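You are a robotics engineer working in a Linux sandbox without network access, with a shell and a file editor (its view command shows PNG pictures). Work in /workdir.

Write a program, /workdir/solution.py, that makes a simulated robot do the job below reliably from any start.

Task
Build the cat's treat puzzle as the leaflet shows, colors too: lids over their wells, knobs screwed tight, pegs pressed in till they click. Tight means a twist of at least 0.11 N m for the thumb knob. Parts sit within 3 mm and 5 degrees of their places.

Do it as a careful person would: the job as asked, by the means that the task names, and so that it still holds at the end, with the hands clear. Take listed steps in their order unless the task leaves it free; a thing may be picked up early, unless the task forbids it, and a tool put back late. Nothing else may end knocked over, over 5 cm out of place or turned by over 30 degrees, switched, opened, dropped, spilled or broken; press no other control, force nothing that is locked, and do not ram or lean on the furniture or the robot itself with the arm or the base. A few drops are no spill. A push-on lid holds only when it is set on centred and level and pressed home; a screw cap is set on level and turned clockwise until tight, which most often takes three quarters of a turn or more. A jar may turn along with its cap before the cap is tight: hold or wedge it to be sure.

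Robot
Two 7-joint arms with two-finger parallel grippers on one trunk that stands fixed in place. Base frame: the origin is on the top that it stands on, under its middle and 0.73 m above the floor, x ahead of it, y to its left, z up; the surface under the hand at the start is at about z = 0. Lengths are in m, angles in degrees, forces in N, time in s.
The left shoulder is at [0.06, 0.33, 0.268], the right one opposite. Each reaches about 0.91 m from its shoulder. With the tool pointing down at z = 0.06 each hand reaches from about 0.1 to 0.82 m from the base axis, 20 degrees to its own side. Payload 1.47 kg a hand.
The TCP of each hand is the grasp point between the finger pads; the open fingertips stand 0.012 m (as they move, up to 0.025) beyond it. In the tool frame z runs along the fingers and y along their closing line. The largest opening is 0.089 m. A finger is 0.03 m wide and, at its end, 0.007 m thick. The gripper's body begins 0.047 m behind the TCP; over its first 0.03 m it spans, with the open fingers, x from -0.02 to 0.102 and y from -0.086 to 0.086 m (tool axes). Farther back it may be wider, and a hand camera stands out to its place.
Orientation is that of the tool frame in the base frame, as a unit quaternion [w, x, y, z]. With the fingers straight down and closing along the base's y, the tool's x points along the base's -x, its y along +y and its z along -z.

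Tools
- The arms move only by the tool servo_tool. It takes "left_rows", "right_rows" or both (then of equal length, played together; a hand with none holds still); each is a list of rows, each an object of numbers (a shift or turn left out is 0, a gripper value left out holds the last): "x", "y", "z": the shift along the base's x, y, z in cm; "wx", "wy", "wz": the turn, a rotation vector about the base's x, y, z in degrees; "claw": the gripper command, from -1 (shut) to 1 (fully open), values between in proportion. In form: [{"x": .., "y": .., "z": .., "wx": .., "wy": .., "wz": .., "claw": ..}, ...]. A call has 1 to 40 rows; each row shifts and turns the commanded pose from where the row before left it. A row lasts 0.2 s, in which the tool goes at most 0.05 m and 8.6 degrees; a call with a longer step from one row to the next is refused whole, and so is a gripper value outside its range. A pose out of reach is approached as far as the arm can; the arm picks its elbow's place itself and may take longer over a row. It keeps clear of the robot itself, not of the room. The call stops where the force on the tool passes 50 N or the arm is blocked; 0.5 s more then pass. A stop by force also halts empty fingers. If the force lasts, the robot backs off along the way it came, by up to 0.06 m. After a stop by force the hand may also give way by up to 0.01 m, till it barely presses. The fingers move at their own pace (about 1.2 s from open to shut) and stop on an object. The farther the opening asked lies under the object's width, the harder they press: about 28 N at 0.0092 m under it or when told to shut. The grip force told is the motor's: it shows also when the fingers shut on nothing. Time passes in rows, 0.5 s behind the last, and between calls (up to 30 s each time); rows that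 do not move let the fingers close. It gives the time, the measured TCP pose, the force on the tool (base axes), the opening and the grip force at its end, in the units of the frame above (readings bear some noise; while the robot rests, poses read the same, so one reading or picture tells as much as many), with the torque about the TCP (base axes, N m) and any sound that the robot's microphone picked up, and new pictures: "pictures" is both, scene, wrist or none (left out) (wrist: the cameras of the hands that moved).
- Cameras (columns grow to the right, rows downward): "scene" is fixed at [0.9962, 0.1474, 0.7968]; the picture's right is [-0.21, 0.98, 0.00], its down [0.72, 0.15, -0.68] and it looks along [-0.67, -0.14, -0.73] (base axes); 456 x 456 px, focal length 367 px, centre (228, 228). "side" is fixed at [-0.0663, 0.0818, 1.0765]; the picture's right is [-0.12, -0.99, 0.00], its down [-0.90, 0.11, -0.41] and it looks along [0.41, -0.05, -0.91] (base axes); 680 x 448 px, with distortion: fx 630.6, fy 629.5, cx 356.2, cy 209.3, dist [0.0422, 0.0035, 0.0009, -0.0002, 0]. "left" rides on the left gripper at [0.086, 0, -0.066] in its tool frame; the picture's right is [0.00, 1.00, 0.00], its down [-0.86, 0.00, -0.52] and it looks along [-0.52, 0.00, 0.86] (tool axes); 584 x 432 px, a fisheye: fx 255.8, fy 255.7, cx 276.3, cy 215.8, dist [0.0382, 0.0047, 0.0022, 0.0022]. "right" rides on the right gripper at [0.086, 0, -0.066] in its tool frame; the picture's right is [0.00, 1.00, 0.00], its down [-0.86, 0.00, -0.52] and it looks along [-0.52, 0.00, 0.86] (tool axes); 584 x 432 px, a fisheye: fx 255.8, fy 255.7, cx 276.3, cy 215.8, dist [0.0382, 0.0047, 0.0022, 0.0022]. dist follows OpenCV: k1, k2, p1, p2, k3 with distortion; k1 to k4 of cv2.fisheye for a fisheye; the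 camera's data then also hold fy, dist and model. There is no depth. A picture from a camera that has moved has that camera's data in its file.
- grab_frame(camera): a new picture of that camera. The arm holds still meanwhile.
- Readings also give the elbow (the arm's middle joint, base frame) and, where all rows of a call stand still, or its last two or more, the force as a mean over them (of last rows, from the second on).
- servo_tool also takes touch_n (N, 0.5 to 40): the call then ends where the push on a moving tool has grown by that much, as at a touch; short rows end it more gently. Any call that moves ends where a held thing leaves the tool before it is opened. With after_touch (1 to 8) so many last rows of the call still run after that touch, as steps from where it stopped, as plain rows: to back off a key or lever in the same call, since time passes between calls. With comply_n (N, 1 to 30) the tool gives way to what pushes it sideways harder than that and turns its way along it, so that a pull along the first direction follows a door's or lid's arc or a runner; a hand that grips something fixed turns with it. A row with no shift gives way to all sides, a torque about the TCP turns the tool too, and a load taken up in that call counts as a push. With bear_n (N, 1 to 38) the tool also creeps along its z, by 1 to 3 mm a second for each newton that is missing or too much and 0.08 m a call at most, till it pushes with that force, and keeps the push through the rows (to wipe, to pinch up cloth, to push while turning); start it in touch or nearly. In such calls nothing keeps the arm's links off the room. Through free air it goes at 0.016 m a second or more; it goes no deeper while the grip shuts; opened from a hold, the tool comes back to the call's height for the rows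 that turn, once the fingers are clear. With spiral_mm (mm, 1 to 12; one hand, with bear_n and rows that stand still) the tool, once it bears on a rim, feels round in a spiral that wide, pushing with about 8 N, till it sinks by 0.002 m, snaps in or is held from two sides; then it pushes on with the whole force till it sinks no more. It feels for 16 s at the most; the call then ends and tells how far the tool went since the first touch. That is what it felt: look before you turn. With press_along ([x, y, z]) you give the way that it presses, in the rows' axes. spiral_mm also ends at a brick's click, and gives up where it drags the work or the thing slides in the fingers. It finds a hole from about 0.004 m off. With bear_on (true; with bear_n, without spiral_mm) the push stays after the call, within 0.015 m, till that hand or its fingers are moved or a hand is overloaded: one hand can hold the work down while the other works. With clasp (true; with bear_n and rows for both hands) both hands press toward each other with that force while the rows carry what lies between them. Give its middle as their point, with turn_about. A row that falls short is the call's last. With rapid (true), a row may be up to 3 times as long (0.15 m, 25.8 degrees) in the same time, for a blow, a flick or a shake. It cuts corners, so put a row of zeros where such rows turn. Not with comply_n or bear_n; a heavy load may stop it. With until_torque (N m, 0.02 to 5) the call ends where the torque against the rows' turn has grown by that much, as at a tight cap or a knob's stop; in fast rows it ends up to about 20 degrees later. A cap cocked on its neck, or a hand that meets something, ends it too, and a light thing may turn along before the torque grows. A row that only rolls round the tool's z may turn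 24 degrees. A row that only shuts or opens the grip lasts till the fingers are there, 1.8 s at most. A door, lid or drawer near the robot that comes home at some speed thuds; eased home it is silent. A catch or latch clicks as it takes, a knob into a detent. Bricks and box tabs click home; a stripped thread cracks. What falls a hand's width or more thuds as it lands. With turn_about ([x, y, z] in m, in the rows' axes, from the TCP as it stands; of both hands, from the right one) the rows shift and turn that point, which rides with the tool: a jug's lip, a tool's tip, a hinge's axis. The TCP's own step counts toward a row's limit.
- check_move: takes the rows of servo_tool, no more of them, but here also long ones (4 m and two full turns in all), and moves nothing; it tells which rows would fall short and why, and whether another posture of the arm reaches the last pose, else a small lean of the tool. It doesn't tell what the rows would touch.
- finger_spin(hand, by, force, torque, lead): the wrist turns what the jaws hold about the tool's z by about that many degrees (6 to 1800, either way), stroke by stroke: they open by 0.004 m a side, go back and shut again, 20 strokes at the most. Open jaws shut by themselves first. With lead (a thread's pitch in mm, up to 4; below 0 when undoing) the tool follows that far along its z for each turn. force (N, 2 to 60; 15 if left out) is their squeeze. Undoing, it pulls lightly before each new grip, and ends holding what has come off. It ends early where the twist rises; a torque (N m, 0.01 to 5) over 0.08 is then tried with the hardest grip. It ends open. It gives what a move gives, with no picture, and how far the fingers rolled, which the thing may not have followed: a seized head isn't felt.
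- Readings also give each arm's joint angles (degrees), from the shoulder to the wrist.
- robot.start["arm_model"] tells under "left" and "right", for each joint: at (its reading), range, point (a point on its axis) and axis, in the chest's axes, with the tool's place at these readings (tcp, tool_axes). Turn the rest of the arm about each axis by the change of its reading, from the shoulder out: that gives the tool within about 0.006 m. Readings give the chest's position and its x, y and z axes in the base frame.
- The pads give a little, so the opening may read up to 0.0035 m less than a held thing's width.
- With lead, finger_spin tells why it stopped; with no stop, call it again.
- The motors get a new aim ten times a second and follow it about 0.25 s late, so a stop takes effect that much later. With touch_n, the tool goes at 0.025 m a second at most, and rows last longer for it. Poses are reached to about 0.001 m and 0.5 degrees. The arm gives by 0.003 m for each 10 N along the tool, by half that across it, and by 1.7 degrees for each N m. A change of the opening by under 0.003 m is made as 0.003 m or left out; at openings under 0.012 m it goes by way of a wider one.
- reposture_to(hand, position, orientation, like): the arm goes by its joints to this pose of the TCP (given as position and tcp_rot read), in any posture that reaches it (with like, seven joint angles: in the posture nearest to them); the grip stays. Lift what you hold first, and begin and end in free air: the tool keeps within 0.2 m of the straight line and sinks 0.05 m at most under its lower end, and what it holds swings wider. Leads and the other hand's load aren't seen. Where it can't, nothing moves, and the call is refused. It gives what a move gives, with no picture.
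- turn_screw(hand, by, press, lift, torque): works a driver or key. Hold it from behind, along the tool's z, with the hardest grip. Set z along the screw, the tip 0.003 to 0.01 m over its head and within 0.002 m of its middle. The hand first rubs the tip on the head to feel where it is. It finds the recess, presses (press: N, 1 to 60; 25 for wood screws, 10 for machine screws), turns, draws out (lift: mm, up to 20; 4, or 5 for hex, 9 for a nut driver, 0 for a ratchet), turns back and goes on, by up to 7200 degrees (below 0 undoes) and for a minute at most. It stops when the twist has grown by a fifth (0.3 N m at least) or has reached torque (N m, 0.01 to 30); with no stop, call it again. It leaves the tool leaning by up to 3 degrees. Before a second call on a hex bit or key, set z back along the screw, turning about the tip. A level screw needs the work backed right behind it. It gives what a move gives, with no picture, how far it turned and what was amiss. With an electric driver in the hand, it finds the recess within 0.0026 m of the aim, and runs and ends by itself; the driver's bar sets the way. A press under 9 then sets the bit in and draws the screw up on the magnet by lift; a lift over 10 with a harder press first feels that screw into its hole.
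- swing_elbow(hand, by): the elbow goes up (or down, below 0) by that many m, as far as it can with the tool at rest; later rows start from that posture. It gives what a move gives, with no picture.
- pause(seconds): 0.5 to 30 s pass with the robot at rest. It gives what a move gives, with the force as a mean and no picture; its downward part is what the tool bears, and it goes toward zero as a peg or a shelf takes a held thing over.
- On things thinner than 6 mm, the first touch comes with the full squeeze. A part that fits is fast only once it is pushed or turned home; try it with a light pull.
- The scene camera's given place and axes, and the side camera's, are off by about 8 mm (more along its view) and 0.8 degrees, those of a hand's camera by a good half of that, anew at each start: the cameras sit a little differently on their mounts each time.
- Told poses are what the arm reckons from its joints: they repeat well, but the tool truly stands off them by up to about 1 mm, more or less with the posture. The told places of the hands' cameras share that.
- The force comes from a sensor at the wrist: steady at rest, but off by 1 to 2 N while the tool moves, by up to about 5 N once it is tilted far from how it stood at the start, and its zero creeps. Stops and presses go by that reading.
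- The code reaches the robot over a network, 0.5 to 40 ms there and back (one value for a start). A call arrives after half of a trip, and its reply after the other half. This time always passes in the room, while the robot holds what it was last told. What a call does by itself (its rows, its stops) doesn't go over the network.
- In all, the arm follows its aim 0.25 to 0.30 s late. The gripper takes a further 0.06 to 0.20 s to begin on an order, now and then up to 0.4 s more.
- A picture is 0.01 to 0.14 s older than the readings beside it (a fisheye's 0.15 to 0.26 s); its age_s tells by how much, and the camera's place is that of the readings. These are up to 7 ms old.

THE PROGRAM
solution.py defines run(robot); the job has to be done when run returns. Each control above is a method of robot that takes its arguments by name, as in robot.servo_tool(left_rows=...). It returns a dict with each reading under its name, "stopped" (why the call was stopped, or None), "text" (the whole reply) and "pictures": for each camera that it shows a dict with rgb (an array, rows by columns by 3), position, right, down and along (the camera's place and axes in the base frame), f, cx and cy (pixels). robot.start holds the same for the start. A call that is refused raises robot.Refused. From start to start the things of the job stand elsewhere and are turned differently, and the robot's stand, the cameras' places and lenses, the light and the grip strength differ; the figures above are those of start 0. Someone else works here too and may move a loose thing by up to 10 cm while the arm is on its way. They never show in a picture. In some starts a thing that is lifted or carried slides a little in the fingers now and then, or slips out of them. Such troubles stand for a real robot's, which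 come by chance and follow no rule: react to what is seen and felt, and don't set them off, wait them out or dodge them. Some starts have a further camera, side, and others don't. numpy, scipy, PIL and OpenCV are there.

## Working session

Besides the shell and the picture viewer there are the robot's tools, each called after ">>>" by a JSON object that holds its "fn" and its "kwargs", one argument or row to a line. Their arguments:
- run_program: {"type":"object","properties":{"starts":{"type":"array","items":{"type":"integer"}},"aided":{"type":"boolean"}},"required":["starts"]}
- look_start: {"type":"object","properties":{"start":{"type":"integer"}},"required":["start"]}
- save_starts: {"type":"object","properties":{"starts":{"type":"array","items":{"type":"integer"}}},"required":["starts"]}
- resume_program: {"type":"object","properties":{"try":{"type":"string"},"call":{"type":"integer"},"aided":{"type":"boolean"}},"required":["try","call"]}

Start 0 reads:
time: 0.0
left_position: [0.447, 0.1213, 0.2777]
left_tcp_rot: [0.0, 0.0, 1.0, 0.0]
left_contact_force: [0.0, 0.0, 0.0]
left_ft_torque: [0.0, 0.0, 0.0]
left_width: 0.0888
left_grip_force: 0.1
left_joint angles: [51.5, -7.9, -21.8, 116.7, -3.1, 70.6, -149.1]
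left_elbow: [0.0803, 0.3361, 0.565]
right_position: [0.3662, -0.1389, 0.3066]
right_tcp_rot: [0.0, 0.0, 1.0, 0.0]
right_contact_force: [0.0, 0.0, 0.0]
right_ft_torque: [0.0, 0.0, 0.0]
right_width: 0.0888
right_grip_force: 0.1
right_joint angles: [55.6, -24.6, -19.3, 126.4, -8.1, 77.2, -140.3]
right_elbow: [0.031, -0.4028, 0.5551]
chest position: [-0.0, 0.0001, 0.2678]
chest axes: [[1.0, 0.0, 0.0], [0.0, 1.0, 0.0], [0.0, 0.0, 1.0]]
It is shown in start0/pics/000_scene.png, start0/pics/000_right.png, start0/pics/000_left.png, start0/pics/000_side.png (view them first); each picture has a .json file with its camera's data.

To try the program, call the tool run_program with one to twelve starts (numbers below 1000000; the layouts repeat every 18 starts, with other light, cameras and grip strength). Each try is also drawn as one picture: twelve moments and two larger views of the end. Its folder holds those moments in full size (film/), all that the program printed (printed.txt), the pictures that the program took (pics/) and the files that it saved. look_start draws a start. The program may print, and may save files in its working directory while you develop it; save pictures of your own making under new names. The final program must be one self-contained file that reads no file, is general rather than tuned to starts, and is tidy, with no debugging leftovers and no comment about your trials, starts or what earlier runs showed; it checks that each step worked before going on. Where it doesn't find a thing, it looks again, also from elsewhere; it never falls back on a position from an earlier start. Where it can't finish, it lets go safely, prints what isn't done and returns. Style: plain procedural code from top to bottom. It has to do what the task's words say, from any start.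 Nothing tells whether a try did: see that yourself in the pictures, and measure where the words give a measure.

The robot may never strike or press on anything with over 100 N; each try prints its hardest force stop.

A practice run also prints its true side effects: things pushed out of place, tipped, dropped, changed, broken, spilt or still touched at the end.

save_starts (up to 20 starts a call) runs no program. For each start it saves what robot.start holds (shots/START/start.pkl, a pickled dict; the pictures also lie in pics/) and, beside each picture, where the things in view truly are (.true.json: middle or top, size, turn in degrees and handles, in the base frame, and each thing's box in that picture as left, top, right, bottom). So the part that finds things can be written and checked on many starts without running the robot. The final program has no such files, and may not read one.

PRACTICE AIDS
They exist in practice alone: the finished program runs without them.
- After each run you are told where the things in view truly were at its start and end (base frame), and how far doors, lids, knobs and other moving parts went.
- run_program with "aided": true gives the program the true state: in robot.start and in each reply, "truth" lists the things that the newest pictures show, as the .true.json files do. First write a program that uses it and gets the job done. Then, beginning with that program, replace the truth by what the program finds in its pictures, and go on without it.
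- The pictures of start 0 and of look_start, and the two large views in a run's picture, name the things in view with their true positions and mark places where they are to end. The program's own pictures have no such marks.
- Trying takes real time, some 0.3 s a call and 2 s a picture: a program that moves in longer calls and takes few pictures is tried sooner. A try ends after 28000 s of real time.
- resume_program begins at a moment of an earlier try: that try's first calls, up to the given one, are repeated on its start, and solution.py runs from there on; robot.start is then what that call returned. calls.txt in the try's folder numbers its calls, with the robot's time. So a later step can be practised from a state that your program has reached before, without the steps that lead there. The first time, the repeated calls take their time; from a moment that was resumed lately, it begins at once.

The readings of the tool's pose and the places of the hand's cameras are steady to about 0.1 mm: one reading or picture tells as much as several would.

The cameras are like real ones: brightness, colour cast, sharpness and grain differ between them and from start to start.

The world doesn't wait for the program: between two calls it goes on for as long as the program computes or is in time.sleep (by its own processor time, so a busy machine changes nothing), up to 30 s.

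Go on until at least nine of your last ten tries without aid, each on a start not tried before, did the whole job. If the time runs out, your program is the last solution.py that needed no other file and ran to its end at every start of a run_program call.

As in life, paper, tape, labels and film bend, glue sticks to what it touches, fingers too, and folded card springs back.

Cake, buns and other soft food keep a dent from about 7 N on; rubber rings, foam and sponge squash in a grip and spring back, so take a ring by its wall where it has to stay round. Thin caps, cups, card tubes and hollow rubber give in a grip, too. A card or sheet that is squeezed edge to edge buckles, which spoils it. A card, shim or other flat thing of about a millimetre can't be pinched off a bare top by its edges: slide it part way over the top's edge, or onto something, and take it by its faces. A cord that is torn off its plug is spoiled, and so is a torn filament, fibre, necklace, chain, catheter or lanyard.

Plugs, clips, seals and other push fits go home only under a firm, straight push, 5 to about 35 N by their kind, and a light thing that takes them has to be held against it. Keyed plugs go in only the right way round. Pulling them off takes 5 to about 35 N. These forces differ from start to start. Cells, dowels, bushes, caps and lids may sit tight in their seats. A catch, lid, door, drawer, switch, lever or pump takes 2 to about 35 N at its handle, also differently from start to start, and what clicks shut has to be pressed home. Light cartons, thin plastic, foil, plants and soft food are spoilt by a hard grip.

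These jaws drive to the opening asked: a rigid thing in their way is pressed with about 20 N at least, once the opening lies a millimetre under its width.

```bash
cd /workdir; ls -laR . | head -50; cat start0/pics/*.json; nproc; free -g; python3 -c "import cv2, numpy, scipy; print(cv2.__version__, numpy.__version__, scipy.__version__)"
```

```text
.:
total 16
drwxr-xr-x  4 agent agent 4096 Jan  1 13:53 .
drwxr-xr-x 22 root  root  4096 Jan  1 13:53 ..
drwxr-xr-x  2 agent agent 4096 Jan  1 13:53 pics
drwxr-xr-x  3 agent agent 4096 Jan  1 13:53 start0

./pics:
total 8
drwxr-xr-x 2 agent agent 4096 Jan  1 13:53 .
drwxr-xr-x 4 agent agent 4096 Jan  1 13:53 ..

./start0:
total 12
drwxr-xr-x 3 agent agent 4096 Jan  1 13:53 .
drwxr-xr-x 4 agent agent 4096 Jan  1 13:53 ..
drwxr-xr-x 2 agent agent 4096 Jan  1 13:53 pics

./start0/pics:
total 1580
drwxr-xr-x 2 agent agent   4096 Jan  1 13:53 .
drwxr-xr-x 3 agent agent   4096 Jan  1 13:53 ..
-rw-r--r-- 1 agent agent    268 Jan  1  1970 000_left.json
-rw-r--r-- 1 agent agent 368947 Jan  1  1970 000_left.png
-rw-r--r-- 1 agent agent    269 Jan  1  1970 000_right.json
-rw-r--r-- 1 agent agent 400437 Jan  1  1970 000_right.png
-rw-r--r-- 1 agent agent    198 Jan  1  1970 000_scene.json
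-rw-r--r-- 1 agent agent 356235 Jan  1  1970 000_scene.png
-rw-r--r-- 1 agent agent    277 Jan  1  1970 000_side.json
-rw-r--r-- 1 agent agent 461261 Jan  1  1970 000_side.png
{"position": [0.3592, 0.1219, 0.344], "right": [-0.0006, 1.0, 0.0011], "down": [0.8554, -0.0001, 0.518], "along": [0.518, 0.0013, -0.8554], "f": 255.8, "cx": 276.3, "cy": 215.8, "fy": 255.7, "dist": [0.0382, 0.0047, 0.0022, 0.0022], "model": "fisheye", "age_s": 0.225}{"position": [0.2798, -0.14, 0.3733], "right": [0.0002, 1.0, 0.0009], "down": [0.8557, -0.0007, 0.5176], "along": [0.5176, 0.0007, -0.8557], "f": 255.8, "cx": 276.3, "cy": 215.8, "fy": 255.7, "dist": [0.0382, 0.0047, 0.0022, 0.0022], "model": "fisheye", "age_s": 0.188}{"position": [0.9962, 0.1474, 0.7968], "right": [-0.2105, 0.9776, 0.0], "down": [0.7155, 0.1541, -0.6814], "along": [-0.6661, -0.1435, -0.7319], "f": 366.6, "cx": 228.0, "cy": 228.0, "age_s": 0.098}{"position": [-0.0663, 0.0818, 1.0765], "right": [-0.1238, -0.9923, 0.0], "down": [-0.9042, 0.1128, -0.4119], "along": [0.4088, -0.051, -0.9112], "f": 630.6, "cx": 356.2, "cy": 209.3, "fy": 629.5, "dist": [0.0422, 0.0035, 0.0009, -0.0002, 0], "model": "radial", "age_s": 0.095}2
               total        used        free      shared  buff/cache   available
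Mem:               3           0           3           0           0           3
Swap:              0           0           0
4.12.0 2.3.5 1.16.1
```

View /workdir/start0/pics/000_scene.png

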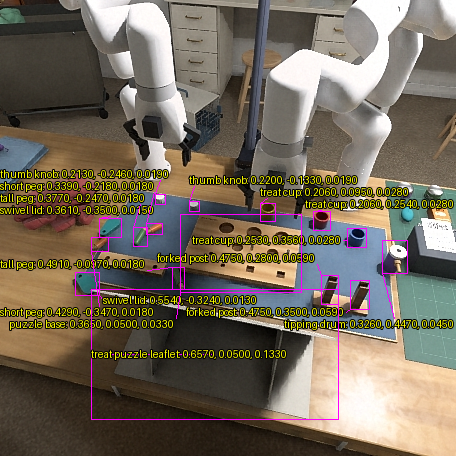

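View /workdir/start0/pics/000_right.png

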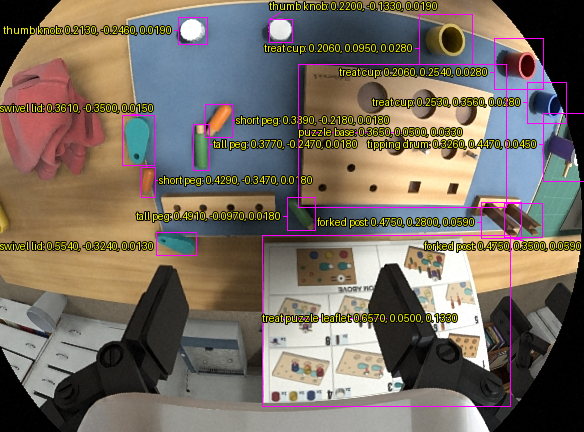

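View /workdir/start0/pics/000_left.png

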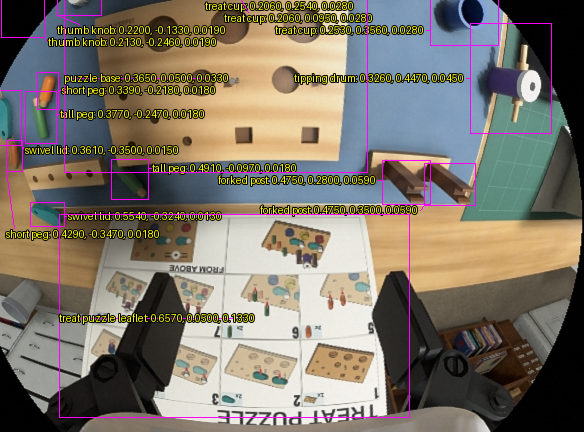

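View /workdir/start0/pics/000_side.png

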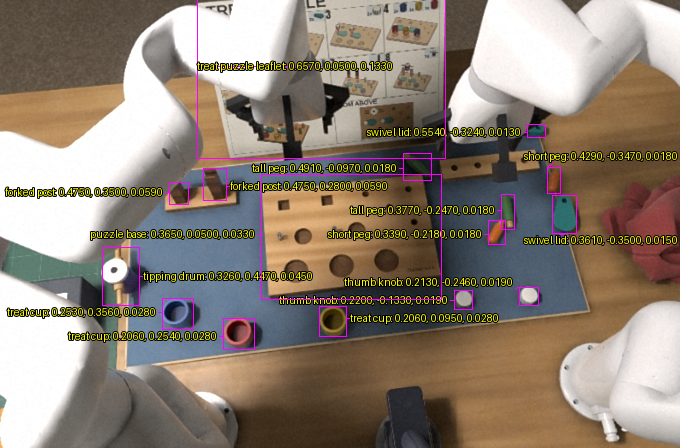

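>>> {"fn": "save_starts", "kwargs": {
  "starts": [0,1,2,3,4,5,6,7,8,9,10,11,12,13,14,15,16,17]
}}

```text
shots/0: start.pkl, pics/000_scene.true.json, pics/000_right.true.json, pics/000_left.true.json, pics/000_side.true.json
shots/1: start.pkl, pics/000_scene.true.json, pics/000_right.true.json, pics/000_left.true.json, pics/000_side.true.json
shots/2: start.pkl, pics/000_scene.true.json, pics/000_right.true.json, pics/000_left.true.json, pics/000_side.true.json
shots/3: start.pkl, pics/000_scene.true.json, pics/000_right.true.json, pics/000_left.true.json, pics/000_side.true.json
shots/4: start.pkl, pics/000_scene.true.json, pics/000_right.true.json, pics/000_left.true.json, pics/000_side.true.json
shots/5: start.pkl, pics/000_scene.true.json, pics/000_right.true.json, pics/000_left.true.json, pics/000_side.true.json
shots/6: start.pkl, pics/000_scene.true.json, pics/000_right.true.json, pics/000_left.true.json, pics/000_side.true.json
shots/7: start.pkl, pics/000_scene.true.json, pics/000_right.true.json, pics/000_left.true.json, pics/000_side.true.json
shots/8: start.pkl, pics/000_scene.true.json, pics/000_right.true.json, pics/000_left.true.json, pics/000_side.true.json
shots/9: start.pkl, pics/000_scene.true.json, pics/000_right.true.json, pics/000_left.true.json, pics/000_side.true.json
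shots/10: start.pkl, pics/000_scene.true.json, pics/000_right.true.json, pics/000_left.true.json, pics/000_side.true.json
shots/11: start.pkl, pics/000_scene.true.json, pics/000_right.true.json, pics/000_left.true.json, pics/000_side.true.json
shots/12: start.pkl, pics/000_scene.true.json, pics/000_right.true.json, pics/000_left.true.json, pics/000_side.true.json
shots/13: start.pkl, pics/000_scene.true.json, pics/000_right.true.json, pics/000_left.true.json, pics/000_side.true.json
shots/14: start.pkl, pics/000_scene.true.json, pics/000_right.true.json, pics/000_left.true.json, pics/000_side.true.json
shots/15: start.pkl, pics/000_scene.true.json, pics/000_right.true.json, pics/000_left.true.json, pics/000_side.true.json
shots/16: start.pkl, pics/000_scene.true.json, pics/000_right.true.json, pics/000_left.true.json, pics/000_side.true.json
shots/17: start.pkl, pics/000_scene.true.json, pics/000_right.true.json, pics/000_left.true.json, pics/000_side.true.json
```

```bash
cd /workdir; ls shots/0 shots/0/pics; cat shots/0/pics/000_side.true.json; echo; python3 -c "
import pickle
d=pickle.load(open('shots/0/start.pkl','rb'))
for k,v in d.items():
    if k=='pictures':
        for c,p in v.items(): print(c,{a:(b if a!='rgb' else b.shape) for a,b in p.items()})
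    else: print(k, repr(v))
"; pip list 2>/dev/null
```

```text
shots/0:
pics
start.pkl

shots/0/pics:
000_left.json
000_left.png
000_left.true.json
000_right.json
000_right.png
000_right.true.json
000_scene.json
000_scene.png
000_scene.true.json
000_side.json
000_side.png
000_side.true.json
{"time_s": 0.0, "things": [{"name": "treat cup", "centre": [0.206, 0.254, 0.028], "size": [0.042, 0.042, 0.038], "yaw": 70.0, "tilt": 0, "foot_top_z": [0.009, 0.047], "box": [223, 318, 254, 349]}, {"name": "treat cup", "centre": [0.206, 0.095, 0.028], "size": [0.042, 0.042, 0.038], "yaw": -101.0, "tilt": 0, "foot_top_z": [0.009, 0.047], "box": [319, 306, 346, 336]}, {"name": "treat cup", "centre": [0.253, 0.356, 0.028], "size": [0.042, 0.042, 0.038], "yaw": 134.0, "tilt": 0, "foot_top_z": [0.009, 0.047], "box": [162, 298, 193, 329]}, {"name": "swivel lid", "centre": [0.554, -0.324, 0.013], "size": [0.074, 0.041, 0.012], "yaw": 61.0, "tilt": 14, "foot_top_z": [-0.002, 0.028], "box": [527, 124, 545, 137]}, {"name": "swivel lid", "centre": [0.361, -0.35, 0.015], "size": [0.074, 0.041, 0.012], "yaw": 167.0, "tilt": 0, "foot_top_z": [0.009, 0.021], "box": [552, 195, 576, 233]}, {"name": "forked post", "centre": [0.475, 0.35, 0.059], "size": [0.02, 0.02, 0.1], "yaw": -90.0, "tilt": 0, "foot_top_z": [0.009, 0.109], "box": [169, 182, 188, 204]}, {"name": "forked post", "centre": [0.475, 0.28, 0.059], "size": [0.02, 0.02, 0.1], "yaw": -90.0, "tilt": 0, "foot_top_z": [0.009, 0.109], "box": [203, 168, 226, 200]}, {"name": "tipping drum", "centre": [0.326, 0.447, 0.045], "size": [0.106, 0.042, 0.072], "yaw": -176.0, "tilt": 0, "foot_top_z": [0.009, 0.081], "box": [102, 247, 139, 305]}, {"name": "tall peg", "centre": [0.491, -0.097, 0.018], "size": [0.018, 0.018, 0.067], "yaw": 125.0, "tilt": 90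, "foot_top_z": [0.007, 0.029], "box": [403, 153, 431, 180]}, {"name": "short peg", "centre": [0.339, -0.218, 0.018], "size": [0.018, 0.018, 0.05], "yaw": 51.0, "tilt": 90, "foot_top_z": [0.009, 0.027], "box": [488, 220, 505, 244]}, {"name": "short peg", "centre": [0.429, -0.347, 0.018], "size": [0.018, 0.018, 0.05], "yaw": -114.0, "tilt": 90, "foot_top_z": [0.008, 0.028], "box": [547, 167, 560, 193]}, {"name": "tall peg", "centre": [0.377, -0.247, 0.018], "size": [0.018, 0.018, 0.067], "yaw": 86.0, "tilt": 90, "foot_top_z": [0.008, 0.028], "box": [501, 194, 514, 229]}, {"name": "thumb knob", "centre": [0.22, -0.133, 0.019], "size": [0.028, 0.028, 0.02], "yaw": 33.0, "tilt": 0, "foot_top_z": [0.009, 0.029], "box": [454, 290, 472, 309]}, {"name": "thumb knob", "centre": [0.213, -0.246, 0.019], "size": [0.028, 0.028, 0.02], "yaw": 65.0, "tilt": 0, "foot_top_z": [0.009, 0.029], "box": [519, 287, 538, 305]}, {"name": "puzzle base", "centre": [0.365, 0.05, 0.033], "size": [0.3, 0.2, 0.049], "yaw": -90.0, "tilt": 0, "foot_top_z": [0.009, 0.058], "box": [261, 174, 441, 299]}, {"name": "treat puzzle leaflet", "centre": [0.657, 0.05, 0.133], "size": [0.42, 0.193, 0.265], "yaw": -90.0, "tilt": 0, "foot_top_z": [0.0, 0.265], "box": [197, -21, 445, 158]}]}
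stopped None
text 'time: 0.0\nleft_position: [0.447, 0.1213, 0.2777]\nleft_tcp_rot: [0.0, 0.0, 1.0, 0.0]\nleft_contact_force: [0.0, 0.0, 0.0]\nleft_ft_torque: [0.0, 0.0, 0.0]\nleft_width: 0.0888\nleft_grip_force: 0.1\nleft_joint angles: [51.5, -7.9, -21.8, 116.7, -3.1, 70.6, -149.1]\nleft_elbow: [0.0803, 0.3361, 0.565]\nright_position: [0.3662, -0.1389, 0.3066]\nright_tcp_rot: [0.0, 0.0, 1.0, 0.0]\nright_contact_force: [0.0, 0.0, 0.0]\nright_ft_torque: [0.0, 0.0, 0.0]\nright_width: 0.0888\nright_grip_force: 0.1\nright_joint angles: [55.6, -24.6, -19.3, 126.4, -8.1, 77.2, -140.3]\nright_elbow: [0.031, -0.4028, 0.5551]\nchest position: [-0.0, 0.0001, 0.2678]\nchest axes: [[1.0, 0.0, 0.0], [0.0, 1.0, 0.0], [0.0, 0.0, 1.0]]'
time 0.0
left_position [0.447, 0.1213, 0.2777]
left_tcp_rot [0.0, 0.0, 1.0, 0.0]
left_contact_force [0.0, 0.0, 0.0]
left_ft_torque [0.0, 0.0, 0.0]
left_width 0.0888
left_grip_force 0.1
left_joint angles [51.5, -7.9, -21.8, 116.7, -3.1, 70.6, -149.1]
left_elbow [0.0803, 0.3361, 0.565]
right_position [0.3662, -0.1389, 0.3066]
right_tcp_rot [0.0, 0.0, 1.0, 0.0]
right_contact_force [0.0, 0.0, 0.0]
right_ft_torque [0.0, 0.0, 0.0]
right_width 0.0888
right_grip_force 0.1
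right_joint angles [55.6, -24.6, -19.3, 126.4, -8.1, 77.2, -140.3]
right_elbow [0.031, -0.4028, 0.5551]
chest position [-0.0, 0.0001, 0.2678]
chest axes [[1.0, 0.0, 0.0], [0.0, 1.0, 0.0], [0.0, 0.0, 1.0]]
scene {'position': array([0.9962, 0.1474, 0.7968]), 'right': array([-0.2105,  0.9776,  0.    ]), 'down': array([ 0.7155,  0.1541, -0.6814]), 'along': array([-0.6661, -0.1435, -0.7319]), 'f': 366.6, 'cx': 228.0, 'cy': 228.0, 'age_s': 0.098, 'rgb': (456, 456, 3)}
right {'position': array([ 0.2798, -0.14  ,  0.3733]), 'right': array([2.e-04, 1.e+00, 9.e-04]), 'down': array([ 8.557e-01, -7.000e-04,  5.176e-01]), 'along': array([ 5.176e-01,  7.000e-04, -8.557e-01]), 'f': 255.8, 'cx': 276.3, 'cy': 215.8, 'fy': 255.7, 'dist': array([0.0382, 0.0047, 0.0022, 0.0022]), 'model': 'fisheye', 'age_s': 0.188, 'rgb': (432, 584, 3)}
left {'position': array([0.3592, 0.1219, 0.344 ]), 'right': array([-6.0e-04,  1.0e+00,  1.1e-03]), 'down': array([ 8.554e-01, -1.000e-04,  5.180e-01]), 'along': array([ 0.518 ,  0.0013, -0.8554]), 'f': 255.8, 'cx': 276.3, 'cy': 215.8, 'fy': 255.7, 'dist': array([0.0382, 0.0047, 0.0022, 0.0022]), 'model': 'fisheye', 'age_s': 0.225, 'rgb': (432, 584, 3)}
side {'position': array([-0.0663,  0.0818,  1.0765]), 'right': array([-0.1238, -0.9923,  0.    ]), 'down': array([-0.9042,  0.1128, -0.4119]), 'along': array([ 0.4088, -0.051 , -0.9112]), 'f': 630.6, 'cx': 356.2, 'cy': 209.3, 'fy': 629.5, 'dist': array([ 0.0422,  0.0035,  0.0009, -0.0002,  0.    ]), 'model': 'radial', 'age_s': 0.095, 'rgb': (448, 680, 3)}
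arm_model {'left': {'at': [51.54, -7.89, -21.84, 116.71, -3.11, 70.64, -149.06], 'range': [[-175.0, 175.0], [-116.0, 118.0], [-175.0, 175.0], [-3.0, 181.0], [-175.0, 175.0], [-95.0, 178.0], [-175.0, 175.0]], 'point': [[0.06, 0.33, 0.0], [0.06, 0.33, 0.0], [0.035, 0.3615, 0.2903], [0.0803, 0.3358, 0.297], [0.3817, 0.1602, 0.2565], [0.3817, 0.1602, 0.2565], [0.4469, 0.1212, 0.1595]], 'axis': [[0.0, 0.0, -1.0], [0.783, 0.622, 0.0], [0.0854, -0.1075, -0.9905], [0.4976, 0.8659, -0.0511], [-0.8095, 0.4847, 0.3313], [0.5138, 0.8579, 0.0002], [-0.0002, 0.0, 1.0]], 'slides': [False, False, False, False, False, False, False], 'tcp': [0.447, 0.1212, 0.0097], 'tool_axes': [[-1.0, -0.0004, -0.0002], [-0.0004, 1.0, 0.0], [0.0002, 0.0, -1.0]]}, 'right': {'at': [55.55, -24.61, -19.31, 126.37, -8.11, 77.15, -140.27], 'range': [[-175.0, 175.0], [-116.0, 118.0], [-175.0, 175.0], [-3.0, 181.0], [-175.0, 175.0], [-95.0, 178.0], [-175.0, 175.0]], 'point': [[0.06, -0.33, 0.0], [0.06, -0.33, 0.0], [-0.009, -0.4306, 0.2664], [0.0308, -0.4033, 0.2871], [0.3078, -0.1875, 0.2855], [0.3078, -0.1875, 0.2855], [0.3663, -0.139, 0.1885]], 'axis': [[0.0, 0.0, 1.0], [-0.8247, 0.5656, 0.0], [-0.2355, -0.3434, 0.9092], [-0.6082, 0.7818, 0.1377], [0.75, 0.6227, -0.2228], [-0.6387, 0.7694, 0.0003], [-0.0005, -0.0001, -1.0]], 'slides': [False, False, False, False, False, False, False], 'tcp': [0.3662, -0.139, 0.0387], 'tool_axes': [[-1.0, 0.0005, 0.0005], [0.0005, 1.0, -0.0001], [-0.0005, -0.0001, -1.0]]}}
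```

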